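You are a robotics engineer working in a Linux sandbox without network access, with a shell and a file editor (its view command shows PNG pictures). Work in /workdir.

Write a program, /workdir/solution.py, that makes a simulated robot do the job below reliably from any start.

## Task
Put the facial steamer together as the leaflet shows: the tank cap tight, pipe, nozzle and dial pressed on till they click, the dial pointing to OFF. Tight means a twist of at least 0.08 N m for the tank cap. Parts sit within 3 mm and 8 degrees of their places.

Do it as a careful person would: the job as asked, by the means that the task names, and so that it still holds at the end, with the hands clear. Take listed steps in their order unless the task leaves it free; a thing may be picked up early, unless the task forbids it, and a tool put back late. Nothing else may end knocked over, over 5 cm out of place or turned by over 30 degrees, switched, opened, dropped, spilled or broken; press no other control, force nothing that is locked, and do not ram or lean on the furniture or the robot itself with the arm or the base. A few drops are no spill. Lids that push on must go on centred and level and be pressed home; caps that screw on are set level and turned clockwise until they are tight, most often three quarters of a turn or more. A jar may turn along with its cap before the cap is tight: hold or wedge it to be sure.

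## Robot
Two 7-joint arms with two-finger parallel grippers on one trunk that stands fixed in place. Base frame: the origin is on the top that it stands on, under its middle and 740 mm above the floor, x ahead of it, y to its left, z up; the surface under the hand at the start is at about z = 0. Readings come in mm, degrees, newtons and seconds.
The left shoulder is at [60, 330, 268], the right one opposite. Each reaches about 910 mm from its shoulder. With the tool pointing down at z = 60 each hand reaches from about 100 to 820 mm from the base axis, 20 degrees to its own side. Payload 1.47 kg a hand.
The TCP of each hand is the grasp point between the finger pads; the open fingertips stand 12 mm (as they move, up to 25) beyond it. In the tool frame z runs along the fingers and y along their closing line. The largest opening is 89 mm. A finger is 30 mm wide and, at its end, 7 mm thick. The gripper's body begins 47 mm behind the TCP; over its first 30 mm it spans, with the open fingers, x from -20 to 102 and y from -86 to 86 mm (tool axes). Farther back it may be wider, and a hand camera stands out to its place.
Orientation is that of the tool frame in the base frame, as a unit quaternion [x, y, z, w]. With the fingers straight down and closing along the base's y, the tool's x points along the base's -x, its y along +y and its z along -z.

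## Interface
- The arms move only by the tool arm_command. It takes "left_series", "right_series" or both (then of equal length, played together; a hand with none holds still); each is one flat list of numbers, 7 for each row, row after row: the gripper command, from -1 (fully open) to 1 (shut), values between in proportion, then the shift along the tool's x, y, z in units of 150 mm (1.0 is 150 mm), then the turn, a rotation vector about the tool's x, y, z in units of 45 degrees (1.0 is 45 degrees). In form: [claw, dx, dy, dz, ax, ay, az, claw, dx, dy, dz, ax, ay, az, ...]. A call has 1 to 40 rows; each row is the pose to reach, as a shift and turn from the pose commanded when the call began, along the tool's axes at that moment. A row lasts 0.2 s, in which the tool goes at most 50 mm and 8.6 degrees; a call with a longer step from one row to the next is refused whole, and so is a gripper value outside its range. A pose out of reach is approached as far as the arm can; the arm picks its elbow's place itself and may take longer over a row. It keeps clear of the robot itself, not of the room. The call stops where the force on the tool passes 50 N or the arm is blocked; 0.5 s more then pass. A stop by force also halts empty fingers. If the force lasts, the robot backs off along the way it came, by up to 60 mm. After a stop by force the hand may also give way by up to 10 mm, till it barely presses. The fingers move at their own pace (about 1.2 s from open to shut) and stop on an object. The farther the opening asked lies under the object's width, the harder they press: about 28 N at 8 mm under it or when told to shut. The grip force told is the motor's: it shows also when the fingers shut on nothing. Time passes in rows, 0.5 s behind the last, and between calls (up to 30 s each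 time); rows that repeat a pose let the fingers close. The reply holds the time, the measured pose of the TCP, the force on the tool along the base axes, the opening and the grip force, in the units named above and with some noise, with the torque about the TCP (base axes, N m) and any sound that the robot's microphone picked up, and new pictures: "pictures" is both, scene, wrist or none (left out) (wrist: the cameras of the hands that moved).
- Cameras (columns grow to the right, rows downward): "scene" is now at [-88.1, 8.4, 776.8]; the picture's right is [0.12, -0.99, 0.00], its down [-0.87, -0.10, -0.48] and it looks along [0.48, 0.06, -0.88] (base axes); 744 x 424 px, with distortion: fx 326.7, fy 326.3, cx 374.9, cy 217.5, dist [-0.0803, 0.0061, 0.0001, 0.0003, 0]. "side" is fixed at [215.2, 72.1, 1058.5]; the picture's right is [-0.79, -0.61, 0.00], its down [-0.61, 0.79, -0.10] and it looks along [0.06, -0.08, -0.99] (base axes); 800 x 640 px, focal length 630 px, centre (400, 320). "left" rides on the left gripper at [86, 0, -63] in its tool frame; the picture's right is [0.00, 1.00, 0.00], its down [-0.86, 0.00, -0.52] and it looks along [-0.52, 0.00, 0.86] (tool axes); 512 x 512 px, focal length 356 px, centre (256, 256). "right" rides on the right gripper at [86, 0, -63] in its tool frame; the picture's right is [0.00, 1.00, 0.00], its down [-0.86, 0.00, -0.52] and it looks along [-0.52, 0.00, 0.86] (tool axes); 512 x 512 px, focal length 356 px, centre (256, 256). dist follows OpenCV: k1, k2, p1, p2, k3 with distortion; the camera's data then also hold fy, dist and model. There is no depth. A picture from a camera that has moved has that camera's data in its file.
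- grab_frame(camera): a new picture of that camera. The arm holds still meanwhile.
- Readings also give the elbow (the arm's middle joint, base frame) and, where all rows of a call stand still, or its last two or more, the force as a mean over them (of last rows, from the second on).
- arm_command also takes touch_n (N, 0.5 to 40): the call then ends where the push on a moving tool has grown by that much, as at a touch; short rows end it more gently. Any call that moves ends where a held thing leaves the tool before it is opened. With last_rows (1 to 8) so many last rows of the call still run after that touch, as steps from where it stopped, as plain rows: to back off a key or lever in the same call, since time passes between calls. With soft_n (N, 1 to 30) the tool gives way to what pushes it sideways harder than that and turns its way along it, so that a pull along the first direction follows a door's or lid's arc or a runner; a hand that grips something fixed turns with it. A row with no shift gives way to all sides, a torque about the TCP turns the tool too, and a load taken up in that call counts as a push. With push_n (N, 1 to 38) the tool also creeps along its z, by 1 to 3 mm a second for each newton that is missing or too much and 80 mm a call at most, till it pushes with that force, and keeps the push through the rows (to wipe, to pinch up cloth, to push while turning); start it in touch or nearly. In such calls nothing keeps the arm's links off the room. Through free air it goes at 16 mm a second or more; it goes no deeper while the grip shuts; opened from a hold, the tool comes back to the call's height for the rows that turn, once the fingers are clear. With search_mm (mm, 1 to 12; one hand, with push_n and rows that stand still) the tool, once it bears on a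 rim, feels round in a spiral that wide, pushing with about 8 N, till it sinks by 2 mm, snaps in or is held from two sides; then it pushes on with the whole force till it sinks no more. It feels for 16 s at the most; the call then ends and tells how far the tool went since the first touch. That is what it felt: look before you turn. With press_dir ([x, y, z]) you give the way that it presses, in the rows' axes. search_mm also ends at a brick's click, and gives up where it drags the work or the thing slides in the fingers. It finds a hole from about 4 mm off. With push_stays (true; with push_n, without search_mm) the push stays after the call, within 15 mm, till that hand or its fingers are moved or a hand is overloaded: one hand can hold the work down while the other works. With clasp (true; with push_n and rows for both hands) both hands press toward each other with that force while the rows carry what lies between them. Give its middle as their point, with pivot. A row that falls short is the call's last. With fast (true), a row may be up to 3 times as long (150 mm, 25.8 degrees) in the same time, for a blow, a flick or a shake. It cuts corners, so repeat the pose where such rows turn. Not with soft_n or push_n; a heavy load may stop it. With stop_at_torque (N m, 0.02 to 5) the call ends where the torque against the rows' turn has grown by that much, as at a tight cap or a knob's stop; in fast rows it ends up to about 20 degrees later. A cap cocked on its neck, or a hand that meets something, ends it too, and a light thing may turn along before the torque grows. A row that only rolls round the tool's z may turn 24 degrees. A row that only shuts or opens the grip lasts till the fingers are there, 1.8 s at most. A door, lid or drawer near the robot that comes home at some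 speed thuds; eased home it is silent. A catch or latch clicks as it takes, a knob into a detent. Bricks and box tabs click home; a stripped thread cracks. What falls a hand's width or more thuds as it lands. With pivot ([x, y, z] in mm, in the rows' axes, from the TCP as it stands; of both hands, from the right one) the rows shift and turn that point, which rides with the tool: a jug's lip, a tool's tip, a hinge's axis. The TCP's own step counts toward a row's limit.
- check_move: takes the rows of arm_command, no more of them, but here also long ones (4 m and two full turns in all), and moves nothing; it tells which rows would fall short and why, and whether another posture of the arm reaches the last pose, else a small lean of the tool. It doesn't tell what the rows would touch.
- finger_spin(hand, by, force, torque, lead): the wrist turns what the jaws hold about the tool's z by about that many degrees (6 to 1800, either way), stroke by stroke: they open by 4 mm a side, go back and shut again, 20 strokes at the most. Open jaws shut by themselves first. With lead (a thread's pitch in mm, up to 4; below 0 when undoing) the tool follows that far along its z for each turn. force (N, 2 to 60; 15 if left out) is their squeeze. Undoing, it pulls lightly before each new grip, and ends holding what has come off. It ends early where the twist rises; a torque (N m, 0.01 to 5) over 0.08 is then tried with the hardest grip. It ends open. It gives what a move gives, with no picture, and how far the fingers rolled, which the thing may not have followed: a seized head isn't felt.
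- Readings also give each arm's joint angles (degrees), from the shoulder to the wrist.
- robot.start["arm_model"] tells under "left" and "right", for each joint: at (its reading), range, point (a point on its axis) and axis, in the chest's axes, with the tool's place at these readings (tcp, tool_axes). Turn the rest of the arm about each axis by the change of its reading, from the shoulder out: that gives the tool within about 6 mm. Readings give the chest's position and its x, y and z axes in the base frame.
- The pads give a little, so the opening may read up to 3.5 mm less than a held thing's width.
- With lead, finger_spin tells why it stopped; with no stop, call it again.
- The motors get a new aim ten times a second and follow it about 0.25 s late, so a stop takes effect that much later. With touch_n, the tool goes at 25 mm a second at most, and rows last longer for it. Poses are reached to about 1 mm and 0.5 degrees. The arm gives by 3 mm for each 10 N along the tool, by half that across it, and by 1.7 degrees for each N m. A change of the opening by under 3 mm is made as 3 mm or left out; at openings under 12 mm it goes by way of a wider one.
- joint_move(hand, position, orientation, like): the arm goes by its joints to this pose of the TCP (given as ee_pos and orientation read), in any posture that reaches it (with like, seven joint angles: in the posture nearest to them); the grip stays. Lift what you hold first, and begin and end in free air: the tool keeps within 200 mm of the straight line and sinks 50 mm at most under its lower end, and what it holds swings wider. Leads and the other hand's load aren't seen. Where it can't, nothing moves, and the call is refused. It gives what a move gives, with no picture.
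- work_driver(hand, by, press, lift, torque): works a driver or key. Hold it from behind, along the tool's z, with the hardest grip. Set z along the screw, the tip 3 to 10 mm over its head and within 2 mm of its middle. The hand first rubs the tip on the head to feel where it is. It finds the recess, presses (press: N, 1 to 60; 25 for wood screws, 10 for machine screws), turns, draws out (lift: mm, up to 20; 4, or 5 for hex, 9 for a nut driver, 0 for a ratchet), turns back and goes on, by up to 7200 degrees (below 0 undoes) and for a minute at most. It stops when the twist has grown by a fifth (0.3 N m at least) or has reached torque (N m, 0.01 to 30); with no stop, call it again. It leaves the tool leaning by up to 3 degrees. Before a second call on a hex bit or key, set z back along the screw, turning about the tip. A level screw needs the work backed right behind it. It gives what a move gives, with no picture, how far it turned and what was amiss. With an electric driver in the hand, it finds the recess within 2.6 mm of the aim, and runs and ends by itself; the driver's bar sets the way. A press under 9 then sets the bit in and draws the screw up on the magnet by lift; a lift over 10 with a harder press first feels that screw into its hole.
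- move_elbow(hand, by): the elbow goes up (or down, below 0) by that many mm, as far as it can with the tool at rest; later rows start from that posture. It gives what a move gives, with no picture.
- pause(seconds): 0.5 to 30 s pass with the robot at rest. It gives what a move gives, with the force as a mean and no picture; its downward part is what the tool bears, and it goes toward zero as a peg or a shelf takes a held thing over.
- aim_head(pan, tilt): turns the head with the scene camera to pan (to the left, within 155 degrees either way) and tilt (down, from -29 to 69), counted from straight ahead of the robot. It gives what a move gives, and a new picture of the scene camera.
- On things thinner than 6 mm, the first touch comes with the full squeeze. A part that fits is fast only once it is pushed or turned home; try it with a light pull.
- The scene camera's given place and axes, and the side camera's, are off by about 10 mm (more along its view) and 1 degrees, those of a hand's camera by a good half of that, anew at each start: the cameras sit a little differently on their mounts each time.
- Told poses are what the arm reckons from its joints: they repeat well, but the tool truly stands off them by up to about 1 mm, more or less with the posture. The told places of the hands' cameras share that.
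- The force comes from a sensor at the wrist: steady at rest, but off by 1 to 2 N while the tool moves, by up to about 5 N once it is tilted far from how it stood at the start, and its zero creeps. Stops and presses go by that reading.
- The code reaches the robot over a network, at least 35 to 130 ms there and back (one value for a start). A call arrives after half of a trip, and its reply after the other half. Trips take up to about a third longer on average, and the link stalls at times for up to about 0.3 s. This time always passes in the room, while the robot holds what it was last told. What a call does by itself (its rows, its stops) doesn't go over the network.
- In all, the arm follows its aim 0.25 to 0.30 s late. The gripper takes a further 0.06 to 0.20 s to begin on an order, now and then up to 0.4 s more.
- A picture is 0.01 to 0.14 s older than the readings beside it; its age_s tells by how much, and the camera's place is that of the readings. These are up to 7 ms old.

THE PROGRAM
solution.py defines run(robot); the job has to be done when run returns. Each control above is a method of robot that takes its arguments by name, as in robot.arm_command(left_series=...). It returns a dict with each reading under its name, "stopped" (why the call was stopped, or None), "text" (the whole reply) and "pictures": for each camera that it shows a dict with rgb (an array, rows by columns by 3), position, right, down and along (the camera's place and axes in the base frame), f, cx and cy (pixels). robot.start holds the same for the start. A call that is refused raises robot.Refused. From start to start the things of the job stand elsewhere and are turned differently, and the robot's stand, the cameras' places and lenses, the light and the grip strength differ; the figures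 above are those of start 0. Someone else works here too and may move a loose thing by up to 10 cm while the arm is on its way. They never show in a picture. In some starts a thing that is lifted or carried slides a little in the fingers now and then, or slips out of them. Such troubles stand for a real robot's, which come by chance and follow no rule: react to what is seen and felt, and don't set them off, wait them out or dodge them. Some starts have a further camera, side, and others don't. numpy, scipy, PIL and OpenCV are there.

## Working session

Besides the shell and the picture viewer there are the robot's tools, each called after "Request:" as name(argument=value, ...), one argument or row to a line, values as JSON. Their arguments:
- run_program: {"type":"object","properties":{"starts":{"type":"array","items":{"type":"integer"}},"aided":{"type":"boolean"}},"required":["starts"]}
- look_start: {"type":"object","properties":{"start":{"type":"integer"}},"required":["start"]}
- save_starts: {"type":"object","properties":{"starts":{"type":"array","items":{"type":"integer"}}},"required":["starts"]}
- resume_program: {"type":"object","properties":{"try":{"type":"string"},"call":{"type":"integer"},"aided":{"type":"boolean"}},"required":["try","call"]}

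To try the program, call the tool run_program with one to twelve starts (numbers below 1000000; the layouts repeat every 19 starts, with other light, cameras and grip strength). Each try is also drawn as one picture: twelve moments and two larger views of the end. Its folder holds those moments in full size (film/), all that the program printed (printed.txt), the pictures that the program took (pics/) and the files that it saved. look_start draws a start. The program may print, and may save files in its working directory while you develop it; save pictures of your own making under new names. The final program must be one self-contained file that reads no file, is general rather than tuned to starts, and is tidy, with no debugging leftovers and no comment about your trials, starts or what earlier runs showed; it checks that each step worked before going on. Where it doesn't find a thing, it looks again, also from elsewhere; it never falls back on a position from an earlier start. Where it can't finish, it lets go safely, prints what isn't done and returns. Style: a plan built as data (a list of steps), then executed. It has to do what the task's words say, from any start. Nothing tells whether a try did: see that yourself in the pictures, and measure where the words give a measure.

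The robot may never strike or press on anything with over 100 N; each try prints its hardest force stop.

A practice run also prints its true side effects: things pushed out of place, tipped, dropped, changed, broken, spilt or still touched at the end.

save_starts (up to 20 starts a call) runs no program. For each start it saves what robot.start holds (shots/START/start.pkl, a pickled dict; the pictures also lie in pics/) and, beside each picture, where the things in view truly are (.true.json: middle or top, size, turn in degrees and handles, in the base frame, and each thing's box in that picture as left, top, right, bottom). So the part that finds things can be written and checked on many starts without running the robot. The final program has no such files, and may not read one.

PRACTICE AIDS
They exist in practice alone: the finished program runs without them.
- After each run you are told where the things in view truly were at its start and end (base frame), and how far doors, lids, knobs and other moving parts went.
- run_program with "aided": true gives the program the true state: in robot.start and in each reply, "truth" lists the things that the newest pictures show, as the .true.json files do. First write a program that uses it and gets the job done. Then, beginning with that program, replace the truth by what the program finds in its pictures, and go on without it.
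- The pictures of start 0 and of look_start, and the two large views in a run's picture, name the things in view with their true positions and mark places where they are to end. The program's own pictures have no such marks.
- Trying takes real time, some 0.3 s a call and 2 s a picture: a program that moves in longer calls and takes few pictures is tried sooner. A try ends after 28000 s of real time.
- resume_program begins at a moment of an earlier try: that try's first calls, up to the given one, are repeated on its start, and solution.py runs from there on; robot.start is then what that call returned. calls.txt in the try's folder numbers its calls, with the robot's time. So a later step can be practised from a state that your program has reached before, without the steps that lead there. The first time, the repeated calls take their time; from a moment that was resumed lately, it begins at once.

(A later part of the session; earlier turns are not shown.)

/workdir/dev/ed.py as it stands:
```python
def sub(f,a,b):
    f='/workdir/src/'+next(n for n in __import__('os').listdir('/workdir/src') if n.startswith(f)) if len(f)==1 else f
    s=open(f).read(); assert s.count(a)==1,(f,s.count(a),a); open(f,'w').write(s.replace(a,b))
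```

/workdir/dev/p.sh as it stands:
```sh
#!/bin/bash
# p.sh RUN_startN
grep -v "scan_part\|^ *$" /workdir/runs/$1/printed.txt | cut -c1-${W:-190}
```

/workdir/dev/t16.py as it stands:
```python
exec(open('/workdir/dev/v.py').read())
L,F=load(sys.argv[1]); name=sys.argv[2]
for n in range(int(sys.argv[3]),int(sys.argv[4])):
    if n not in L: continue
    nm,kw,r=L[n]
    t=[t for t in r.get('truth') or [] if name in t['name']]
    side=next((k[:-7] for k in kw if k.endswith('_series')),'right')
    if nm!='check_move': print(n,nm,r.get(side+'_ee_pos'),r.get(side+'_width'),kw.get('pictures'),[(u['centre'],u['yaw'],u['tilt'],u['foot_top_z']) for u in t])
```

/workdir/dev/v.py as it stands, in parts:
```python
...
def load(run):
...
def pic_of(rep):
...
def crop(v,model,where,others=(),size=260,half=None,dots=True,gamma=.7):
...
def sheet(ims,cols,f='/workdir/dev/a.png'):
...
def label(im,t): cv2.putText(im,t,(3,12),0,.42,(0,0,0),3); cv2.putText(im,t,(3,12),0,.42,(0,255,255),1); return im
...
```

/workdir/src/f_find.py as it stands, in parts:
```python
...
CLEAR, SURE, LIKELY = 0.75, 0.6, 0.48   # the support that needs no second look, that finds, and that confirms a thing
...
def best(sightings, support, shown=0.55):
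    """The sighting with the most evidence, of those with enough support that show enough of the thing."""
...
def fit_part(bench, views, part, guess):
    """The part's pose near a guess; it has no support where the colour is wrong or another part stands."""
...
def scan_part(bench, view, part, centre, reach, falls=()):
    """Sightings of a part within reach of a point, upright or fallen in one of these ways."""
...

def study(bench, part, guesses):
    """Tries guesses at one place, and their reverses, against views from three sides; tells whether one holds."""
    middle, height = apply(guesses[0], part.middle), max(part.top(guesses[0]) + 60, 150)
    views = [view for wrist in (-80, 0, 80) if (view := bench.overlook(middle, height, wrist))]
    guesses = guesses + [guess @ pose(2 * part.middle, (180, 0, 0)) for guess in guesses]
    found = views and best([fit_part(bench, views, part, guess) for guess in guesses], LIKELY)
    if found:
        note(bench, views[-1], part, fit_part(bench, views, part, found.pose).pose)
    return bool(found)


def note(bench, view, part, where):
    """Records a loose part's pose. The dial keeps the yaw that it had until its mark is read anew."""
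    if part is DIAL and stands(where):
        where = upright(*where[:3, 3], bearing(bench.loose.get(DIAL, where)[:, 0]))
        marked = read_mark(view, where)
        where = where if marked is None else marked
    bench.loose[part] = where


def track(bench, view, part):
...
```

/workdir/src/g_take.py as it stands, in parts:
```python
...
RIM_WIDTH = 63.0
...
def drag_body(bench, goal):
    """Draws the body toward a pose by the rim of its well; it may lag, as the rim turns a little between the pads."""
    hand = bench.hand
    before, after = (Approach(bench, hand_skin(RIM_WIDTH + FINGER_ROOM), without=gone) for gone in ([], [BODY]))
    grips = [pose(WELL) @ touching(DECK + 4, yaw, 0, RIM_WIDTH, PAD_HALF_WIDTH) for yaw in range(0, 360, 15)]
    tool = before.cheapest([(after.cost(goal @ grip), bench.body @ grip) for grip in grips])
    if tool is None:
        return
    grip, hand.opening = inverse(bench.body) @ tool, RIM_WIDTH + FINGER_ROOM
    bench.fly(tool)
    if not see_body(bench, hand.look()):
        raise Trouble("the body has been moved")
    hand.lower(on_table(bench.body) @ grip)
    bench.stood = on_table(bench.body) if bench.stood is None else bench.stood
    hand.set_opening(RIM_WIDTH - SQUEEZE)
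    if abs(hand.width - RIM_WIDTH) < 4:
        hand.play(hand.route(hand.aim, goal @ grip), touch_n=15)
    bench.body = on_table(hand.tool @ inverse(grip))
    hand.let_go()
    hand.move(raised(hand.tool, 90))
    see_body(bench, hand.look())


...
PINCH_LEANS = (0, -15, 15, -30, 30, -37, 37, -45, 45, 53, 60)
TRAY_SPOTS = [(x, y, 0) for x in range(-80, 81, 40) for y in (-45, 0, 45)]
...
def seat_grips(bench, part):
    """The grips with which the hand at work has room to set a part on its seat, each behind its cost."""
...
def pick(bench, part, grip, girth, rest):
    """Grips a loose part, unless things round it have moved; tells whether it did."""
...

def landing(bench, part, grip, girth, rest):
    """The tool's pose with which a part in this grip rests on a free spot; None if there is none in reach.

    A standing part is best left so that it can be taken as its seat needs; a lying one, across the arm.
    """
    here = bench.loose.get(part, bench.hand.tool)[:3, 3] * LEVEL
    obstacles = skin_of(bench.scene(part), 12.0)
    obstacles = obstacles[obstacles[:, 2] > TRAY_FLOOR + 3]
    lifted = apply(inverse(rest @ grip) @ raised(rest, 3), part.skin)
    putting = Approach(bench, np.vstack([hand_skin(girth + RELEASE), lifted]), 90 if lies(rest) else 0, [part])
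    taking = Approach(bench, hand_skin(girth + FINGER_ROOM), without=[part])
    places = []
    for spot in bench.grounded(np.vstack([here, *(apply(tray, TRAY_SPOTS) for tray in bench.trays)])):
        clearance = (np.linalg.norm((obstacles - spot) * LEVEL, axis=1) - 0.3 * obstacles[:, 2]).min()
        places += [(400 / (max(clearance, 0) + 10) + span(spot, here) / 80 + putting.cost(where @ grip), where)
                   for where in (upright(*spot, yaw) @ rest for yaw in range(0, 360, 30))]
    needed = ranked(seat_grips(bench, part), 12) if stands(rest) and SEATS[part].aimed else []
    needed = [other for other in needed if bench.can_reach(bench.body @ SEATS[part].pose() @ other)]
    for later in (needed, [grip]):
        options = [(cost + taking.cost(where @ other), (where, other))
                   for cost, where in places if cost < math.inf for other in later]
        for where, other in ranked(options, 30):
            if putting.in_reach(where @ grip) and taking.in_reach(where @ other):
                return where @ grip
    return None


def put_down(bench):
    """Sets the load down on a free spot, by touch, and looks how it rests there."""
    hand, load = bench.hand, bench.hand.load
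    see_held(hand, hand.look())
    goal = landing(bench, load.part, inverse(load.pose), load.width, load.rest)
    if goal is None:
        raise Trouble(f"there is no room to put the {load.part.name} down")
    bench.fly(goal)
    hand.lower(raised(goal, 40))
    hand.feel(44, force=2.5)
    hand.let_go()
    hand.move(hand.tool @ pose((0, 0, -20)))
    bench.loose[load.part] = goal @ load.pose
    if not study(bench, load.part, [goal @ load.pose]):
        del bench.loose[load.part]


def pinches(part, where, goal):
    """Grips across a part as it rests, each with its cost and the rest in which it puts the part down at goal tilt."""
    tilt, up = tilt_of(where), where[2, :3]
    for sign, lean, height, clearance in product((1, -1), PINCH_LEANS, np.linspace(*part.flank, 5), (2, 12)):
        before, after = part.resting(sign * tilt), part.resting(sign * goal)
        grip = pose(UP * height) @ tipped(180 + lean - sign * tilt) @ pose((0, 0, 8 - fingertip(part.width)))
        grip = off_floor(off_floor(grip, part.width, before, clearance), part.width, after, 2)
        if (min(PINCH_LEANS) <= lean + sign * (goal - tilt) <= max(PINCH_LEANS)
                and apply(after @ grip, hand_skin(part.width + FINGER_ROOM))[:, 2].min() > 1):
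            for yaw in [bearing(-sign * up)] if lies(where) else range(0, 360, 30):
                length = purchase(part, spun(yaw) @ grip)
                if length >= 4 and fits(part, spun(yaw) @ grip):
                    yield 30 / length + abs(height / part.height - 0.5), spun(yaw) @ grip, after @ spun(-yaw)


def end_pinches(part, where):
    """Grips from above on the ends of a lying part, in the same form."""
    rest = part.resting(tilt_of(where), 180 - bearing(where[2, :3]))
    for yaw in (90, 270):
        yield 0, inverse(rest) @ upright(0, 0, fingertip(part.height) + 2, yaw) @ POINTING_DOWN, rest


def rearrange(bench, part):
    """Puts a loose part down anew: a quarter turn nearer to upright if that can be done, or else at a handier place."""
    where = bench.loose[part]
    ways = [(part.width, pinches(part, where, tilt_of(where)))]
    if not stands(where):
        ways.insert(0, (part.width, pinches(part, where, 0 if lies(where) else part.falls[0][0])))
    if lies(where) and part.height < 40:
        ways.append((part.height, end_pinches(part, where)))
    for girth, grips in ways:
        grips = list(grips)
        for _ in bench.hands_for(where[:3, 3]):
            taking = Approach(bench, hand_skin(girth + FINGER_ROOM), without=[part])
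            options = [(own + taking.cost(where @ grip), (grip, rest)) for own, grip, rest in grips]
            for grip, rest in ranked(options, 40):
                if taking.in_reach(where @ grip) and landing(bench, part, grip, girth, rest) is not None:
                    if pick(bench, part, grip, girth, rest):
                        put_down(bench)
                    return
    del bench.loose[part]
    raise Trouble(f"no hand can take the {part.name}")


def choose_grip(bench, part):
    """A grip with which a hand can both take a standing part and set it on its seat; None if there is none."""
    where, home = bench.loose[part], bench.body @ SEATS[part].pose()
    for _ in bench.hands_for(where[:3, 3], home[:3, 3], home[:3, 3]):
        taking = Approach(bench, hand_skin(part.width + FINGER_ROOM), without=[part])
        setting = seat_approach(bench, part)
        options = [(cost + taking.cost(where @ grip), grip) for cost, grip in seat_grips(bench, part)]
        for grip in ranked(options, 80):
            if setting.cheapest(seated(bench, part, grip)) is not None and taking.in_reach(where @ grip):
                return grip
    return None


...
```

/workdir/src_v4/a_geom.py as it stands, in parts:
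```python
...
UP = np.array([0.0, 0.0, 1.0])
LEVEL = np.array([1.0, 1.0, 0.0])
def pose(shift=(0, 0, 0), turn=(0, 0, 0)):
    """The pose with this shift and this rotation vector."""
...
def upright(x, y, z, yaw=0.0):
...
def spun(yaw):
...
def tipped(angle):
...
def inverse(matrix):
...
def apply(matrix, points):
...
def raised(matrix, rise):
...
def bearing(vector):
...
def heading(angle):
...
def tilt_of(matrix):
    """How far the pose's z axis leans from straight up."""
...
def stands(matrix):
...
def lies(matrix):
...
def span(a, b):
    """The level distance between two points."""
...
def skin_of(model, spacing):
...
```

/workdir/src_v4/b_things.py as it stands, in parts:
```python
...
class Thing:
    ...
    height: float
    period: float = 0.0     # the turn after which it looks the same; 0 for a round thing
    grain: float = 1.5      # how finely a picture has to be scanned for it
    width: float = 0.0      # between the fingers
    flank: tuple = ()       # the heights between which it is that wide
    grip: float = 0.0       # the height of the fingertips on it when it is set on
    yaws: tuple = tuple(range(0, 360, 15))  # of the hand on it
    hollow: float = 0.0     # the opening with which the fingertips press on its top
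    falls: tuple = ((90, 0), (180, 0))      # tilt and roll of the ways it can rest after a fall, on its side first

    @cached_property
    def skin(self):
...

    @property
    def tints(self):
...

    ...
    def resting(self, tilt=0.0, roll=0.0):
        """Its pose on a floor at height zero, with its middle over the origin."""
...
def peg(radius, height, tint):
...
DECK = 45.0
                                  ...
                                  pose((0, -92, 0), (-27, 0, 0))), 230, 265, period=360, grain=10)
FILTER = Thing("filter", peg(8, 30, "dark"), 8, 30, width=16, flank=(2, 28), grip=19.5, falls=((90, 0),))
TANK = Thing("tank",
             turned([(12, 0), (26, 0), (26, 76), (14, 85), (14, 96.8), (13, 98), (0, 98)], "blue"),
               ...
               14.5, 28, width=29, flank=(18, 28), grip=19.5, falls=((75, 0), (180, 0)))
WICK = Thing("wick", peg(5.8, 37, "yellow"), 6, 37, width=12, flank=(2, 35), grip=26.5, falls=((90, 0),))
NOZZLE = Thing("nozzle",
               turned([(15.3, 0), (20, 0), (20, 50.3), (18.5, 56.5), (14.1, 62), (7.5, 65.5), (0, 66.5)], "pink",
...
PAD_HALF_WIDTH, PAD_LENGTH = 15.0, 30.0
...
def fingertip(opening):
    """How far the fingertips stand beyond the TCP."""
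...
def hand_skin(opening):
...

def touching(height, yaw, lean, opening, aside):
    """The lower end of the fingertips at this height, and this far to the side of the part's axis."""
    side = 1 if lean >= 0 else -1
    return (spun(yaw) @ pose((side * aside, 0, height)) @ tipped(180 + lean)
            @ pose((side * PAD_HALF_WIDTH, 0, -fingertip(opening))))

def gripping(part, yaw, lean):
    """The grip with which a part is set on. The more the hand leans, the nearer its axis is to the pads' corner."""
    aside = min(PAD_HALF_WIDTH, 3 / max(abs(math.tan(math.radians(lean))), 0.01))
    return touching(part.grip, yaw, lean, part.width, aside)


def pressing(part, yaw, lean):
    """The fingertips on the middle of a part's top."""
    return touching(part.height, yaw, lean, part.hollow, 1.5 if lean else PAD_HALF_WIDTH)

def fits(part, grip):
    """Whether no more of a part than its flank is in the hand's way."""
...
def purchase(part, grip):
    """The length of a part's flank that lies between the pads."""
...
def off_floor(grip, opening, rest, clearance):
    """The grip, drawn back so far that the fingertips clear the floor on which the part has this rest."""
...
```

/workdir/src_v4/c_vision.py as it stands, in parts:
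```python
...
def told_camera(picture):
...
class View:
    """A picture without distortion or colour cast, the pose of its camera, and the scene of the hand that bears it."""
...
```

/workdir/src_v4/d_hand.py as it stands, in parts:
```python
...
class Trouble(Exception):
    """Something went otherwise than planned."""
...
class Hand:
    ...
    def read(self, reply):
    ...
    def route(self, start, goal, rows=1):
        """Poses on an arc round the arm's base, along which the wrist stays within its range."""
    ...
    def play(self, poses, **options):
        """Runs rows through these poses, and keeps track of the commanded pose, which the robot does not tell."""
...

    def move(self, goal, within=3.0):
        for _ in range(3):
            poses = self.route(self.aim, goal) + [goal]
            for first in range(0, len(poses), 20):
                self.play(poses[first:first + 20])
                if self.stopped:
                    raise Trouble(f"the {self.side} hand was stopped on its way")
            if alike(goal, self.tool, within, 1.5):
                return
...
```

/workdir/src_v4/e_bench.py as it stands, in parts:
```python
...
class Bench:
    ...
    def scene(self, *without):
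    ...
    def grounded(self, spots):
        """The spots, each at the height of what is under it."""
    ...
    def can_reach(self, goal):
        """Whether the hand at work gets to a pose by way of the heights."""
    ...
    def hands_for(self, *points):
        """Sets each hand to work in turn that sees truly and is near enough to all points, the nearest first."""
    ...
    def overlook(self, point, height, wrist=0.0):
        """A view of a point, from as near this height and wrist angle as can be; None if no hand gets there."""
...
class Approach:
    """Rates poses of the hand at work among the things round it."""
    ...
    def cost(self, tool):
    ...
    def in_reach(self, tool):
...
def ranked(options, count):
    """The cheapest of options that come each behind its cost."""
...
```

Request:
resume_program(
  try="034_start1",
  call=54,
  aided=true,
)

```text
start 1: the program ran to its end; ended at 121 s after 4 calls; force stops 0; side effects: none; picture: runs/037_start1/film.png
truly, at the start (base frame, mm): steamer body middle [180.0, -160.0, 32.0], turned -90.0 degrees; charcoal filter middle [245.0, 57.0, 19.0], turned -90.0 degrees; water tank middle [235.0, 122.0, 53.0], turned -90.0 degrees; aroma basket middle [172.0, -442.0, 18.0], turned -84.0 degrees; aroma wick middle [242.0, -439.0, 23.0], turned -84.0 degrees; tank cap middle [175.0, -8.0, 13.0], turned -90.0 degrees; steam pipe middle [253.0, -594.0, 54.0], turned -84.0 degrees; swivel nozzle middle [236.0, -513.0, 41.0], turned -64.0 degrees; dial knob middle [245.0, -3.0, 13.0], turned -150.0 degrees; steamer leaflet middle [488.0, -223.0, 133.0], turned -103.0 degrees; left steamer tray middle [205.0, 77.0, 7.0], turned -90.0 degrees; honey stock carton middle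 [590.0, 175.0, 55.0], turned -91.0 degrees; right steamer tray middle [210.0, -523.0, 7.0], turned -84.0 degrees
truly, at the end (base frame, mm): steamer body middle [256.0, -197.0, 32.0], turned -90.0 degrees; charcoal filter middle [245.0, 57.0, 19.0], turned -90.0 degrees; water tank middle [235.0, 122.0, 53.0], turned -90.0 degrees; aroma basket middle [172.0, -442.0, 18.0], turned -84.0 degrees; aroma wick middle [242.0, -439.0, 23.0], turned -84.0 degrees; tank cap middle [175.0, -8.0, 13.0], turned -90.0 degrees; steam pipe middle [253.0, -594.0, 54.0], turned -84.0 degrees; swivel nozzle middle [236.0, -513.0, 41.0], turned -64.0 degrees; dial knob middle [245.0, -3.0, 13.0], turned -150.0 degrees; left steamer tray middle [205.0, 77.0, 7.0], turned -90.0 degrees; aloe stock carton middle [590.0, 415.0, 55.0], turned -88.0 degrees; honey stock carton middle [590.0, 175.0, 55.0], turned -91.0 degrees; steamer leaflet middle [488.0, -223.0, 133.0], turned -103.0 degrees
start 116.9 [250.8, 132.0, 220.9] [0.905, 0.426, -0.001, 0.0] [0.8, 18.3, 73.6, 110.1, -19.3, 65.9, 31.4] [166.1, -277.9, 542.0] 70.5 []
elbow 117.9 [251.0, 131.7, 220.9] [0.905, 0.426, 0.0, 0.001] [4.0, 15.3, 69.1, 110.4, -15.8, 65.0, 28.8] [152.2, -274.1, 546.2] 70.5 []
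elbow 119.0 [251.1, 131.7, 220.8] [0.905, 0.426, -0.001, 0.0] [20.2, 9.3, 50.0, 110.7, -7.9, 63.6, 23.0] [121.9, -264.0, 552.2] 70.5 []
elbow 119.9 [251.0, 131.7, 220.9] [0.905, 0.426, -0.001, 0.0] [20.1, 9.3, 50.1, 110.7, -7.9, 63.6, 23.0] [121.9, -264.0, 552.2] 70.5 []
hold 121.3 [251.0, 131.7, 220.8] [0.905, 0.426, -0.001, 0.0] [20.1, 9.3, 50.1, 110.7, -7.9, 63.6, 23.0] [121.9, -264.0, 552.2] 39.5 []
```

Request:
resume_program(
  try="034_start1",
  call=14,
  aided=true,
)

```text
start 1: the program ran to its end; ended at 44 s after 4 calls; force stops 0; side effects: none; picture: runs/038_start1/film.png
truly, at the start (base frame, mm): steamer body middle [180.0, -160.0, 32.0], turned -90.0 degrees; charcoal filter middle [245.0, 57.0, 19.0], turned -90.0 degrees; water tank middle [235.0, 122.0, 53.0], turned -90.0 degrees; aroma basket middle [172.0, -442.0, 18.0], turned -84.0 degrees; aroma wick middle [242.0, -439.0, 23.0], turned -84.0 degrees; tank cap middle [175.0, -8.0, 13.0], turned -90.0 degrees; steam pipe middle [253.0, -594.0, 54.0], turned -84.0 degrees; swivel nozzle middle [236.0, -513.0, 41.0], turned -64.0 degrees; dial knob middle [245.0, -3.0, 13.0], turned -150.0 degrees; steamer leaflet middle [488.0, -223.0, 133.0], turned -103.0 degrees; left steamer tray middle [205.0, 77.0, 7.0], turned -90.0 degrees; honey stock carton middle [590.0, 175.0, 55.0], turned -91.0 degrees; right steamer tray middle [210.0, -523.0, 7.0], turned -84.0 degrees
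truly, at the end (base frame, mm): steamer body middle [180.0, -160.0, 32.0], turned -90.0 degrees; charcoal filter middle [245.0, 57.0, 19.0], turned -90.0 degrees; water tank middle [235.0, 122.0, 53.0], turned -90.0 degrees; aroma basket middle [172.0, -442.0, 18.0], turned -84.0 degrees; aroma wick middle [242.0, -439.0, 23.0], turned -84.0 degrees; tank cap middle [175.0, -8.0, 13.0], turned -90.0 degrees; steam pipe middle [253.0, -594.0, 54.0], turned -84.0 degrees; swivel nozzle middle [236.0, -513.0, 41.0], turned -64.0 degrees; dial knob middle [245.0, -3.0, 13.0], turned -150.0 degrees; steamer leaflet middle [488.0, -223.0, 133.0], turned -103.0 degrees; aloe stock carton middle [590.0, 415.0, 55.0], turned -88.0 degrees; left steamer tray middle [205.0, 77.0, 7.0], turned -90.0 degrees; right steamer tray middle [210.0, -523.0, 7.0], turned -84.0 degrees; honey stock carton middle [590.0, 175.0, 55.0], turned -91.0 degrees
start 38.7 [184.2, -207.4, 175.1] [0.973, -0.23, 0.002, -0.003] [-4.9, -86.4, 38.1, 168.3, 38.5, 95.2, 28.9] [-225.9, -272.9, 328.0] 88.5 []
elbow 40.3 [183.5, -207.5, 175.0] [0.973, -0.23, 0.001, -0.003] [43.2, -69.0, 1.4, 171.9, 1.4, 76.8, 70.0] [-126.9, -503.2, 422.1] 88.5 []
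elbow 41.2 [183.6, -207.5, 175.1] [0.973, -0.23, 0.003, -0.003] [43.2, -69.1, 1.5, 171.9, 1.4, 76.8, 70.0] [-127.0, -504.0, 421.9] 88.5 []
elbow 42.1 [183.6, -207.5, 175.1] [0.973, -0.23, 0.003, -0.003] [43.2, -69.1, 1.5, 171.9, 1.4, 76.8, 70.0] [-127.0, -504.0, 421.9] 88.5 []
hold 43.7 [183.6, -207.5, 175.0] [0.973, -0.23, 0.003, -0.003] [43.2, -69.1, 1.5, 171.9, 1.4, 76.8, 70.0] [-127.0, -504.0, 421.9] 40.5 []
```

```bash
cd /workdir && W=190 dev/p.sh 036_start33 | awk '/INJECT drop dial/{f=1} f' | grep -v "check \|>lower>\|>fly>\|>park>" | cut -c1-190 | head -60; python dev/t16.py 036_start33 dial 510 516
```

```text
!! INJECT drop dial move at [316.2  98.8 228.8]
!! TROUBLE the dial left the fingers
Trying to click the dial on: the dial left the fingers.
513 pause {'seconds': 3}
== step 10.0 set_on dial (call 513, cpu 75)
      truth [311.0, 134.0, 12.0] -71.0 90 [-4.0, 28.0]
516 LOOK l set_on>take>hunt>overlook>look [428.7  91.7 294.6]
      fit dial take>hunt>fit_part 0.01/1.00 e-19 at[272.3  15.7  45.4] moved[-0.1 -0.2  0.1] mid err[ -38.9 -118.5   41.9] TILT90/1
      fit dial take>hunt>fit_part 0.01/1.00 e-17 at[272.   15.8  49.6] moved[-0.5 -0.1  0.4] mid err[ -39.5 -118.3   46.1] TILT90/2
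      fit dial take>hunt>fit_part 0.02/1.00 e-16 at[272.6  16.   53.1] moved[ 0.1  0.1 -0.1] mid err[ -38.2 -117.9   49.6] TILT90/1
520 LOOK l set_on>take>hunt>study>overlook>look [283.8  83.6 210.1]
525 LOOK l set_on>take>hunt>study>overlook>look [356.8  98.8 209.4]
530 LOOK l set_on>take>hunt>study>overlook>look [329.7 151.3 150. ]
      fit dial hunt>study>fit_part 0.94/1.00 e78 at[303.6 131.9  12. ] moved[ 0.8 -0.1  1.6] mid err[0.7 0.6 0. ] TILT90/89
      fit dial hunt>study>fit_part 0.91/1.00 e63 at[319.2 137.2  12.4] moved[ 0.8 -0.3  2.1] mid err[0.1 0.5 0.2] TILT90/91
      fit dial hunt>study>fit_part 0.62/1.00 e28 at[313.4 127.4  11.9] moved[-1.2 -0.   0.5] mid err[0.1 1.6 0.9] TILT90/83
      fit dial hunt>study>fit_part 0.52/1.00 e11 at[311.  134.2   2. ] moved[ 1.3 -1.1  2. ] mid err[-0.   0.2 -1.5] TILT90/0
      fit dial hunt>study>fit_part 0.52/1.00 e11 at[311.  134.2   2. ] moved[ 1.4 -1.1  2. ] mid err[-0.   0.2 -1.5] TILT90/0
      fit dial hunt>study>fit_part 0.52/1.00 e11 at[311.  134.2   2. ] moved[ 1.4 -1.1  2. ] mid err[-0.   0.2 -1.5] TILT90/0
      fit dial hunt>study>fit_part 0.92/1.00 e66 at[319.1 137.2  12.4] moved[ 0.3 -0.4  2.2] mid err[0.1 0.4 0.2] TILT90/91
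      fit dial hunt>study>fit_part 0.92/1.00 e74 at[303.6 131.9  12. ] moved[ 1.4 -0.5  1.4] mid err[0.6 0.6 0. ] TILT90/89
      fit dial hunt>study>fit_part 0.56/1.00 e20 at[309.1 142.8  14.4] moved[2.2 0.1 3.5] mid err[0.5 0.7 1. ] TILT90/99
      fit dial hunt>study>fit_part 0.45/1.00 e-5 at[310.8 134.   17.7] moved[ 1.2 -1.4  0.7] mid err[-0.2 -0.  -2.8] TILT90/180
      fit dial hunt>study>fit_part 0.46/1.00 e-4 at[310.8 134.   17.7] moved[ 1.3 -1.4  0.7] mid err[-0.2 -0.  -2.8] TILT90/180
      fit dial hunt>study>fit_part 0.46/1.00 e-4 at[310.8 134.   17.7] moved[ 1.3 -1.3  0.7] mid err[-0.2 -0.  -2.8] TILT90/180
      fit dial hunt>study>fit_part 0.94/1.00 e78 at[303.6 131.9  12. ] moved[0. 0. 0.] mid err[0.7 0.6 0. ] TILT90/89
533 pause {'seconds': 0.5}
534 pause {'seconds': 0.5}
535 pause {'seconds': 0.5}
536 pause {'seconds': 0.5}
537 pause {'seconds': 0.5}
!! TROUBLE no hand can take the dial
Trying to click the dial on: no hand can take the dial.
538 pause {'seconds': 3}
== step 10.0 set_on dial (call 538, cpu 80)
      truth [311.0, 134.0, 12.0] -71.0 90 [-4.0, 28.0]
541 LOOK r set_on>take>hunt>overlook>look [ 486.6 -392.7  294.8]
      fit dial take>hunt>fit_part 0.00/0.00 e0 at[272.4  15.9  45.3] moved[0. 0. 0.] mid err[ -38.6 -118.1   41.8] TILT90/0
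      fit dial take>hunt>fit_part 0.00/0.00 e0 at[272.4  15.9  49.3] moved[0. 0. 0.] mid err[ -38.6 -118.1   45.8] TILT90/0
      fit dial take>hunt>fit_part 0.00/0.00 e0 at[272.4  15.9  53.3] moved[0. 0. 0.] mid err[ -38.6 -118.1   49.8] TILT90/0
546 LOOK r set_on>take>hunt>study>overlook>look [ 216.  -539.4  150.3]
551 LOOK r set_on>take>hunt>study>overlook>look [ 248.1 -538.9  150.2]
556 LOOK r set_on>take>hunt>study>overlook>look [ 252.6 -507.   149.8]
      fit dial hunt>study>fit_part 0.01/1.00 e-84 at[ 227.3 -512.    13.1] moved[-1.6  0.   1.6] mid err[ -80.8 -654.     0.8] TILT90/91
      fit dial hunt>study>fit_part 0.01/1.00 e-86 at[ 232.9 -528.2   12.4] moved[-1.5 -0.   1.6] mid err[ -80.9 -654.1    0.7] TILT90/87
562 LOOK r set_on>take>hunt>study>overlook>look [ 309.5 -187.1  149.7]
568 LOOK r set_on>take>hunt>study>overlook>look [ 311.7 -159.4  149.8]
573 LOOK r set_on>take>hunt>study>overlook>look [ 285.2 -151.5  150.2]
      fit dial hunt>study>fit_part 0.06/0.98 e-61 at[ 288.4 -178.4   16.2] moved[ 0.2 -0.7 -1.8] mid err[ -18.1 -305.2    4. ] TILT90/91
      fit dial hunt>study>fit_part 0.06/0.99 e-66 at[ 297.3 -164.7   15.9] moved[-1.9  0.1 -1.9] mid err[ -18.3 -305.8    3.7] TILT90/91
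577 LOOK r set_on>take>hunt>overlook>look [ 517.1 -503.5  295. ]
      fit dial take>hunt>fit_part 0.00/0.00 e0 at[272.4  15.9  45.3] moved[0. 0. 0.] mid err[ -38.6 -118.1   41.8] TILT90/0
      fit dial take>hunt>fit_part 0.00/0.00 e0 at[272.4  15.9  49.3] moved[0. 0. 0.] mid err[ -38.6 -118.1   45.8] TILT90/0
      fit dial take>hunt>fit_part 0.00/0.00 e0 at[272.4  15.9  53.3] moved[0. 0. 0.] mid err[ -38.6 -118.1   49.8] TILT90/0
580 LOOK r set_on>take>hunt>overlook>look [ 322.6 -494.7  294. ]
      fit dial take>hunt>fit_part 0.00/0.00 e0 at[272.4  15.9  45.3] moved[0. 0. 0.] mid err[ -38.6 -118.1   41.8] TILT90/0
      fit dial take>hunt>fit_part 0.00/0.00 e0 at[272.4  15.9  49.3] moved[0. 0. 0.] mid err[ -38.6 -118.1   45.8] TILT90/0
      fit dial take>hunt>fit_part 0.00/0.00 e0 at[272.4  15.9  53.3] moved[0. 0. 0.] mid err[ -38.6 -118.1   49.8] TILT90/0
583 LOOK r set_on>take>hunt>overlook>look [ 486.8 -111.3  295.4]
      fit dial take>hunt>fit_part 0.00/0.00 e0 at[272.4  15.9  45.3] moved[0. 0. 0.] mid err[ -38.6 -118.1   41.8] TILT90/0
510 arm_command [318.0, 95.7, 260.5] 30.8 None [([311.0, 134.0, 12.0], -71.0, 90, [-4.0, 28.0])]
511 arm_command [318.0, 95.7, 260.5] 13.6 None [([311.0, 134.0, 12.0], -71.0, 90, [-4.0, 28.0])]
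512 arm_command [318.0, 95.7, 260.5] 22.8 None [([311.0, 134.0, 12.0], -71.0, 90, [-4.0, 28.0])]
513 pause [376.4, -376.1, 294.5] 40.0 None [([311.0, 134.0, 12.0], -71.0, 90, [-4.0, 28.0])]
515 arm_command [428.9, 91.7, 294.7] 69.9 None [([311.0, 134.0, 12.0], -71.0, 90, [-4.0, 28.0])]
```

```bash
cd /workdir && W=190 dev/p.sh 036_start28 | awk '/PICK filter right polar \[ 69.6/{f=1} f' | grep -v "check \|>lower>\|>fly>\|>park>" | cut -c1-190 | head -50; cat dev/f.py
```

```text
   PICK filter right polar [ 69.6 401.2  34.1  49.9   0.   15.    0. ] stretch 288 leeway 49 tilt 91->91 purchase 14 cpu 76
585 LOOK r set_on>take>rearrange>pick>come_over>look [200.2  46.3 158.6]
      fit tank track_round>track>fit_part 0.74/1.00 e63 at[235.2 122.4   4. ] moved[-0.4 -2.3  0. ] err[0.2 0.4 0. ]
      fit dial track_round>track>fit_part 0.95/1.00 e28 at[243.5  -3.9   4. ] moved[0.2 0.3 0. ] err[-0.5  0.1  0. ] 0.1
      mark dial yaw -149.2 true -149.0
      fit filter track_round>track>fit_part 0.89/0.94 e24 at[212.2  24.7   9.6] moved[ 0.6 -0.7 -2.4] mid err[ 0.9 -0.2 -3.2] TILT90/92
      fit cap track_round>track>fit_part 0.81/0.69 e22 at[174.5  -7.4   4. ] moved[0.4 0.  0. ] err[-0.5  0.6  0. ]
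587 LOOK r set_on>take>rearrange>pick>come_over>look [199.9  46.2  66.8]
      fit tank track_round>track>fit_part 0.78/0.45 e40 at[235.5 122.3   4. ] moved[ 0.3 -0.1  0. ] err[0.5 0.3 0. ]
      fit dial track_round>track>fit_part 0.97/0.80 e41 at[243.4  -4.5   4. ] moved[-0.1 -0.6  0. ] err[-0.6 -0.5  0. ] -0.2
      mark dial yaw -147.6 true -149.0
      fit filter track_round>track>fit_part 0.20/0.93 e-20 at[212.9  24.6   7.9] moved[ 1.2 -0.8 -4. ] mid err[-45.3 -36.8  -4.6] TILT90/91
      fit cap track_round>track>fit_part 0.68/0.31 e9 at[174.4  -7.8   4. ] moved[-0.1 -0.4  0. ] err[-0.6  0.2  0. ]
591 LOOK r set_on>take>hunt>overlook>look [200.4 157.1 295.1]
      fit filter take>hunt>fit_part 0.38/0.72 e-3 at[ 234.5 -154.2   44.9] moved[-0. -0.  0.] mid err[ -15.3 -228.5   47.9] TILT90/1
      fit filter take>hunt>fit_part 0.40/0.77 e-2 at[ 233.8 -154.    48.5] moved[-0.8  0.2 -0.4] mid err[ -17.6 -227.6   51.5] TILT90/5
      fit filter take>hunt>fit_part 0.52/1.00 e4 at[ 235.5 -155.4   54.3] moved[ 0.9 -1.1  1.4] mid err[ -14.3 -228.8   57.2] TILT90/2
596 LOOK r set_on>take>hunt>study>overlook>look [ 239.  -167.8  149.6]
602 LOOK r set_on>take>hunt>study>overlook>look [ 238.2 -164.7  150.2]
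607 LOOK r set_on>take>hunt>study>overlook>look [ 235.2 -164.1  150.1]
      fit filter hunt>study>fit_part 0.32/0.88 e-15 at[ 239.4 -180.7   54.8] moved[-0.2  0.1  0.9] mid err[ -13.6 -240.1   41.5] TILT90/95
      fit filter hunt>study>fit_part 0.28/0.90 e-21 at[ 233.4 -151.4   52.3] moved[0.4 0.2 0.3] mid err[ -13.2 -240.    41.5] TILT90/85
611 LOOK r set_on>take>hunt>overlook>look [183.5 130.9 295.7]
      fit filter take>hunt>fit_part 0.50/0.04 e0 at[ 233.9 -154.2   44.9] moved[-0.6 -0.  -0. ] mid err[ -16.4 -228.2   47.9] TILT90/1
      fit filter take>hunt>fit_part 1.00/0.02 e1 at[ 234.1 -154.2   48.9] moved[-0.5 -0.  -0. ] mid err[ -16.1 -228.2   51.9] TILT90/0
      fit filter take>hunt>fit_part 0.12/0.17 e-2 at[ 234.8 -154.8   53.6] moved[ 0.2 -0.6  0.7] mid err[ -15.2 -229.3   56.6] TILT90/1
616 LOOK r set_on>take>hunt>study>overlook>look [270.   67.7 149.8]
621 LOOK r set_on>take>hunt>study>overlook>look [258.8  92.1 150.2]
626 LOOK r set_on>take>hunt>study>overlook>look [233.4  85.  150.2]
      fit filter hunt>study>fit_part 0.17/0.86 e-36 at[254.   74.3   2. ] moved[ 3.7  1.2 -2. ] mid err[4.  0.3 5. ] TILT90/0
      fit filter hunt>study>fit_part 0.17/1.00 e-44 at[253.9  74.7  32.6] moved[ 3.7  1.6 -1.4] mid err[3.9 0.7 5.6] TILT90/180
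630 LOOK r set_on>take>hunt>study>overlook>look [106.1 -11.5 270. ]
633 LOOK r set_on>take>hunt>study>overlook>look [ 85.5  49.5 270.2]
636 LOOK r set_on>take>hunt>study>overlook>look [ 60.2  71.3 270.9]
      fit filter hunt>study>fit_part 0.17/1.00 e-33 at[ 5.   5.3 10. ] moved[0.3 0.9 3.9] mid err[-236.4  -80.9   -3.1] TILT90/93
      fit filter hunt>study>fit_part 0.18/1.00 e-29 at[ 11.8 -24.    2.9] moved[ 1.7 -2.2 -3.3] mid err[-244.4  -84.3   -9.6] TILT90/91
      fit filter hunt>study>fit_part 0.16/1.00 e-29 at[ -7.5 -19.5   1.8] moved[-3.6 -2.7 -4.3] mid err[-242.5  -93.3   -9. ] TILT90/85
      fit filter hunt>study>fit_part 0.13/1.00 e-34 at[12.7 -7.4  0.2] moved[-0.5 -3.1  0.2] mid err[-237.3  -81.4    3.2] TILT90/0
      fit filter hunt>study>fit_part 0.20/1.00 e-30 at[ 15.9 -22.8   3.2] moved[-1.5 -0.2 -0.4] mid err[-239.9  -83.1   -7.1] TILT90/83
      fit filter hunt>study>fit_part 0.19/1.00 e-28 at[0.8 4.5 5.3] moved[-1.  -2.5 -1.4] mid err[-243.8  -83.4   -7.7] TILT90/93
      fit filter hunt>study>fit_part 0.16/1.00 e-31 at[ 23.1 -17.4   6.8] moved[-2.5 -3.1 -3.6] mid err[-241.8  -92.    -6.9] TILT90/96
      fit filter hunt>study>fit_part 0.14/1.00 e-33 at[12.2 -7.1 30.1] moved[-1.  -2.8  0.1] mid err[-237.8  -81.1    3.1] TILT90/180
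639 LOOK r set_on>take>hunt>overlook>look [421.   98.4 294.3]
      fit filter take>hunt>fit_part 0.49/0.73 e-0 at[ 233.7 -154.1   45.6] moved[-0.8  0.1  0.7] mid err[ -17.1 -228.2   48.5] TILT90/3
      fit filter take>hunt>fit_part 0.47/0.80 e-1 at[ 234.2 -153.2   48.2] moved[-0.4  1.  -0.7] mid err[ -15.6 -226.2   51.2] TILT90/3
      fit filter take>hunt>fit_part 0.32/1.00 e-2 at[ 234.5 -155.3   54.2] moved[-0.1 -1.1  1.3] mid err[ -16.3 -231.2   57. ] TILT90/7
642 LOOK r set_on>take>hunt>overlook>look [154.1 157.9 295.3]
      fit filter take>hunt>fit_part 0.00/0.00 e0 at[ 234.6 -154.2   44.9] moved[0. 0. 0.] mid err[ -15.4 -228.2   47.9] TILT90/0
      fit filter take>hunt>fit_part 0.00/0.00 e0 at[ 234.6 -154.2   48.9] moved[0. 0. 0.] mid err[ -15.4 -228.2   51.9] TILT90/0
      fit filter take>hunt>fit_part 0.00/0.00 e0 at[ 234.6 -154.2   52.9] moved[0. 0. 0.] mid err[ -15.4 -228.2   55.9] TILT90/0
"""f.py RUN call[:part[:k]] ... : draws the fits made after these calls"""
import sys
UPTO='f'
exec(open('/workdir/dev/v.py').read())
L,F=load(sys.argv[1]); ims=[]
for a in sys.argv[2:]:
    n,*rest=a.split(':'); n=int(n)
    fs=[f for f in F if f[0]==n and (not rest or f[1]==rest[0]) and f[1]]
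    if len(rest)>1: fs=[fs[int(rest[1])]]
    for f in fs[-6:] if len(rest)<2 else fs:
        m=max(k for k in L if k<=n and L[k][2].get('pictures'))
        v=view_of(L,m,f[3][-1],f[11])
        ims.append(label(crop(v,BY[f[1]].model,f[7],size=320),'%d %s %s %.2f/%.2f'%(n,f[1],f[2][-2:][0],f[8],f[9])))
    m=max(k for k in L if k<=n and L[k][2].get('pictures'))
    ims.append(label(cv2.resize(np.clip(255*(pic_of(L[m][2])['rgb'][::-1,::-1,::-1]/255)**.7,0,255).astype(np.uint8),(320,320),interpolation=cv2.INTER_AREA),str(m)))
sheet(ims,4)
```

```bash
cd /workdir && python - <<'EOF'
UPTO='f'
exec(open('/workdir/dev/v.py').read())
L,F=load('036_start28')
def tr(n):
    for k in range(n,0,-1):
        for t in (L.get(k,(0,0,{}))[2].get('truth') or []):
            if 'filter' in t['name']: return t
ims=[]
looks=[n for n in sorted(L) if L[n][2].get('pictures') and 'right' in L[n][2]['pictures']]
sel=[[n for n in looks if 120<n<138][-1],[n for n in looks if 459<n<470][1],587,591,611,616,621,626]
for n in sel:
    f=[f for f in F if f[0]>=n][0]; rep=L[n][2]; p=pic_of(rep); v=View(p,told_camera(p)); t=tr(n)
    ims.append(label(crop(v,FILTER.model,pose(np.array(t['centre'])-(0,0,15)),size=320,half=60 if n>500 else None,dots=False),'%d tilt %d'%(n,t['tilt'])))
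sheet(ims,4)
EOF
```

```text
(no output)
```

View /workdir/dev/a.png

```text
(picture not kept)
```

```bash
cd /workdir && cat > /tmp/e3.py <<'EOF'
exec(open('dev/ed.py').read())
# reversible parts
sub('b', '''after a fall, on its side first
''', '''after a fall, on its side first
    reversible: bool = False                # whether its ends are alike
''')
sub('b', '''FILTER = Thing("filter", peg(8, 30, "dark"), 8, 30, width=16, flank=(2, 28), grip=19.5, falls=((90, 0),))''',
 '''FILTER = Thing("filter", peg(8, 30, "dark"),
               8, 30, width=16, flank=(2, 28), grip=19.5, falls=((90, 0),), reversible=True)''')
sub('b', '''WICK = Thing("wick", peg(5.8, 37, "yellow"), 6, 37, width=12, flank=(2, 35), grip=26.5, falls=((90, 0),))''',
 '''WICK = Thing("wick", peg(5.8, 37, "yellow"),
             6, 37, width=12, flank=(2, 35), grip=26.5, falls=((90, 0),), reversible=True)''')
sub('b', '''def touching(height, yaw, lean, opening, aside):
    """The lower end of the fingertips at this height, and this far to the side of the part's axis."""
    side = 1 if lean >= 0 else -1
''', '''def touching(height, yaw, lean, opening, depth=3.0):
    """The lower corner of the pads at this height, so far aside that the fingertips cross the axis depth over it."""
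    side = 1 if lean >= 0 else -1
    aside = min(PAD_HALF_WIDTH, depth / max(abs(math.tan(math.radians(lean))), 0.001))
''')
sub('b', '''    """The grip with which a part is set on. The more the hand leans, the nearer its axis is to the pads' corner."""
    aside = min(PAD_HALF_WIDTH, 3 / max(abs(math.tan(math.radians(lean))), 0.01))
    return touching(part.grip, yaw, lean, part.width, aside)
''', '''    """The grip with which a part is set on."""
    return touching(part.grip, yaw, lean, part.width)
''')
sub('b', '''touching(part.height, yaw, lean, part.hollow, 1.5 if lean else PAD_HALF_WIDTH)''',
 '''touching(part.height, yaw, lean, part.hollow, 1.5 * abs(math.tan(math.radians(lean))) or 1.0)''')
sub('g', '''touching(DECK + 4, yaw, 0, RIM_WIDTH, PAD_HALF_WIDTH)''', '''touching(DECK + 4, yaw, 0, RIM_WIDTH)''')
EOF
sed -n '/^def touching/,/^def fits/p' src/b_things.py
```

```text
def touching(height, yaw, lean, opening, aside):
    """The lower end of the fingertips at this height, and this far to the side of the part's axis."""
    side = 1 if lean >= 0 else -1
    return (spun(yaw) @ pose((side * aside, 0, height)) @ tipped(180 + lean)
            @ pose((side * PAD_HALF_WIDTH, 0, -fingertip(opening))))


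def gripping(part, yaw, lean):
    """The grip with which a part is set on. The more the hand leans, the nearer its axis is to the pads' corner."""
    aside = min(PAD_HALF_WIDTH, 3 / max(abs(math.tan(math.radians(lean))), 0.01))
    return touching(part.grip, yaw, lean, part.width, aside)


def pressing(part, yaw, lean):
    """The fingertips on the middle of a part's top."""
    return touching(part.height, yaw, lean, part.hollow, 1.5 if lean else PAD_HALF_WIDTH)


def fits(part, grip):
```

```bash
cd /workdir && cat > /tmp/e3.py <<'EOF'
exec(open('dev/ed.py').read())
sub('b', '''after a fall, on its side first
''', '''after a fall, on its side first
    reversible: bool = False                # whether its ends are alike
''')
sub('b', '''FILTER = Thing("filter", peg(8, 30, "dark"), 8, 30, width=16, flank=(2, 28), grip=19.5, falls=((90, 0),))''',
 '''FILTER = Thing("filter", peg(8, 30, "dark"),
               8, 30, width=16, flank=(2, 28), grip=19.5, falls=((90, 0),), reversible=True)''')
sub('b', '''WICK = Thing("wick", peg(5.8, 37, "yellow"), 6, 37, width=12, flank=(2, 35), grip=26.5, falls=((90, 0),))''',
 '''WICK = Thing("wick", peg(5.8, 37, "yellow"),
             6, 37, width=12, flank=(2, 35), grip=26.5, falls=((90, 0),), reversible=True)''')
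sub('b', '''def gripping(part, yaw, lean):
    """The grip with which a part is set on. The more the hand leans, the nearer its axis is to the pads' corner."""
    aside = min(PAD_HALF_WIDTH, 3 / max(abs(math.tan(math.radians(lean))), 0.01))
    return touching(part.grip, yaw, lean, part.width, aside)
''', '''def straddling(height, yaw, lean, opening):
    """The pads on either side of the axis. The more the hand leans, the nearer the axis is to their corner."""
    aside = min(PAD_HALF_WIDTH, 3 / max(abs(math.tan(math.radians(lean))), 0.01))
    return touching(height, yaw, lean, opening, aside)


def gripping(part, yaw, lean):
    """The grip with which a part is set on."""
    return straddling(part.grip, yaw, lean, part.width)
''')
sub('g', '''touching(DECK + 4, yaw, 0, RIM_WIDTH, PAD_HALF_WIDTH)''', '''straddling(DECK + 4, yaw, 0, RIM_WIDTH)''')

# elbow
sub('d', '''    def move(self, goal, within=3.0):
        for _ in range(3):
            poses = self.route(self.aim, goal) + [goal]
            for first in range(0, len(poses), 20):
                self.play(poses[first:first + 20])
                if self.stopped:
                    raise Trouble(f"the {self.side} hand was stopped on its way")
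''', '''    def raise_elbow(self):
        """Long moves swing the elbow aside and wear the joints' range away; this takes it back up."""
        across = heading(bearing(apply(self.tool, -UP * WRIST_LENGTH) - self.base) + 90)
        if abs((self.elbow - self.base) @ across) > 60:
            self.read(self.robot.move_elbow(hand=self.side, by=300))

    def move(self, goal, within=3.0):
        for _ in range(3):
            poses = self.route(self.aim, goal) + [goal]
            for first in range(0, len(poses), 20):
                self.play(poses[first:first + 20])
                if self.stopped:
                    raise Trouble(f"the {self.side} hand was stopped on its way")
            if len(poses) > 3:
                self.raise_elbow()
''')

# study
s=open('src/f_find.py').read()
a=s.index('def study'); b=s.index('def note')
s=s[:a]+'''def study(bench, part, guesses):
    """Looks from three sides for a part at or near guesses that lie at one place; tells whether it is there."""
    middle, height = apply(guesses[0], part.middle), max(part.top(guesses[0]) + 60, 150)
    views = [view for wrist in (-80, 0, 80) if (view := bench.overlook(middle, height, wrist))]

    def best_fit(poses, support):
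        poses = poses + [where @ pose(2 * part.middle, (180, 0, 0)) for where in poses if not part.reversible]
        return best([fit_part(bench, views, part, where) for where in poses], support) if views else None

    found = best_fit(guesses, LIKELY)
    if found is None or found.support < CLEAR:
        sightings = [sighting for view in views for sighting in scan_part(bench, view, part, middle, 45, part.falls)]
        nearby = best_fit(ranked([(-s.evidence, s.pose) for s in sightings if s.support > LIKELY], 4), SURE)
        found = best(filter(None, (found, nearby)), LIKELY)
    if found:
        note(bench, views[-1], part, fit_part(bench, views, part, found.pose).pose)
    return found is not None


'''+s[b:]
open('src/f_find.py','w').write(s)

s=open('src/g_take.py').read()
# move pinches before landing, add look-ahead
a=s.index('def pinches'); b=s.index('def rearrange'); c=s.index('def choose_grip')
s=s[:a]+'''def rearrange(bench, part):
    """Puts a loose part down anew: a quarter turn nearer to upright if that can be done, or else at a handier place."""
    where = bench.loose[part]
    ways = [(part.width, raising(part, where)), (part.width, pinches(part, where, tilt_of(where)))]
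    for girth, grips in ways + [(part.height, end_pinches(part, where))]:
        for _ in bench.hands_for(where[:3, 3]) if grips else ():
            taking = Approach(bench, hand_skin(girth + FINGER_ROOM), without=[part])
            options = [(own + taking.cost(where @ grip), (grip, rest)) for own, grip, rest in grips]
            reached = (option for option in ranked(options, 40) if taking.in_reach(where @ option[0]))
            for grip, rest in islice(reached, 4):
                if landing(bench, part, grip, girth, rest) is not None:
                    if pick(bench, part, grip, girth, rest):
                        put_down(bench)
                    return
    if not study(bench, part, [where]):
        del bench.loose[part]
    raise Trouble(f"no hand can take the {part.name}")


'''+s[c:]
a=s.index('def landing'); b=s.index('def put_down')
s=s[:a]+'''def pinches(part, where, goal):
    """Grips across a part as it rests, each with its cost and the rest in which it puts the part down at goal tilt."""
    tilt, up, options = tilt_of(where), where[2, :3], []
    for sign, lean, height, clearance in product((1, -1), PINCH_LEANS, np.linspace(*part.flank, 5), (2, 12)):
        before, after = part.resting(sign * tilt), part.resting(sign * goal)
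        grip = pose(UP * height) @ tipped(180 + lean - sign * tilt) @ pose((0, 0, 8 - fingertip(part.width)))
        grip = off_floor(off_floor(grip, part.width, before, clearance), part.width, after, 2)
        if (min(PINCH_LEANS) <= lean + sign * (goal - tilt) <= max(PINCH_LEANS)
                and apply(after @ grip, hand_skin(part.width + FINGER_ROOM))[:, 2].min() > 1):
            for yaw in [bearing(-sign * up)] if lies(where) else range(0, 360, 30):
                length = purchase(part, spun(yaw) @ grip)
                if length >= 4 and fits(part, spun(yaw) @ grip):
                    options.append((30 / length + abs(height / part.height - 0.5), spun(yaw) @ grip, after @ spun(-yaw)))
    return options


def raising(part, where):
    """The pinches that turn a fallen part a quarter turn nearer to upright."""
    return [] if stands(where) else pinches(part, where, 0 if lies(where) else part.falls[0][0])


def end_pinches(part, where):
    """Grips on the ends of a short part that lies, in the same form."""
    rest = part.resting(tilt_of(where), 180 - bearing(where[2, :3]))
    return [(0, inverse(rest) @ straddling(2, yaw, lean, part.height), rest)
            for yaw, lean in product((90, 270), (0, -20, 20, -40, 40)) if lies(where) and part.height < 40]


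def next_grips(bench, part, rest):
    """The grips in which a part that is left in this rest would have to be taken; none if any will do."""
    if not stands(rest):
        return ranked([(cost, grip) for cost, grip, _ in raising(part, rest)], 24)
    needed = ranked(seat_grips(bench, part), 12) if SEATS[part].aimed else []
    return [grip for grip in needed if bench.can_reach(bench.body @ SEATS[part].pose() @ grip)]


def landing(bench, part, grip, girth, rest):
    """The tool's pose with which a part in this grip rests free, handy for what is next; None if none is in reach."""
    here = bench.loose.get(part, bench.hand.tool)[:3, 3] * LEVEL
    obstacles = skin_of(bench.scene(part), 12.0)
    obstacles = obstacles[obstacles[:, 2] > TRAY_FLOOR + 3]
    lifted = apply(inverse(rest @ grip) @ raised(rest, 3), part.skin)
    putting = Approach(bench, np.vstack([hand_skin(girth + RELEASE), lifted]), without=[part])
    taking = Approach(bench, hand_skin(part.width + FINGER_ROOM), without=[part])
    places = []
    for spot in bench.grounded(np.vstack([here, *(apply(tray, TRAY_SPOTS) for tray in bench.trays)])):
        clearance = (np.linalg.norm((obstacles - spot) * LEVEL, axis=1) - 0.3 * obstacles[:, 2]).min()
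        places += [(400 / (max(clearance, 0) + 10) + span(spot, here) / 80 + putting.cost(where @ grip), where)
                   for where in (upright(*spot, yaw) @ rest for yaw in range(0, 360, 30))]
    places = ranked([(cost, (cost, where)) for cost, where in places], 120)
    for later in (next_grips(bench, part, rest), [grip]):
        options = [(cost + taking.cost(where @ other), (where, other)) for cost, where in places for other in later]
        for where, other in ranked(options, 30):
            if putting.in_reach(where @ grip) and taking.in_reach(where @ other):
                return where @ grip
    return None


'''+s[b:]
open('src/g_take.py','w').write(s)
EOF
python /tmp/e3.py; head -20 src/a_geom.py; awk 'length>120' src/*.py
```

```text
"""Puts the facial steamer together as its leaflet shows.

The hand cameras find each thing by comparing its edges with a model of it, and touch tells when a part is home.
PLAN, at the end, lists the steps.
"""

import math
from copy import copy
from dataclasses import dataclass
from functools import cache, cached_property
from itertools import compress, product

import cv2
import numpy as np
from scipy.ndimage import map_coordinates
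from scipy.optimize import least_squares
from scipy.spatial.transform import Rotation


# ----------------------------------------------------------------------------
                    options.append((30 / length + abs(height / part.height - 0.5), spun(yaw) @ grip, after @ spun(-yaw)))
```

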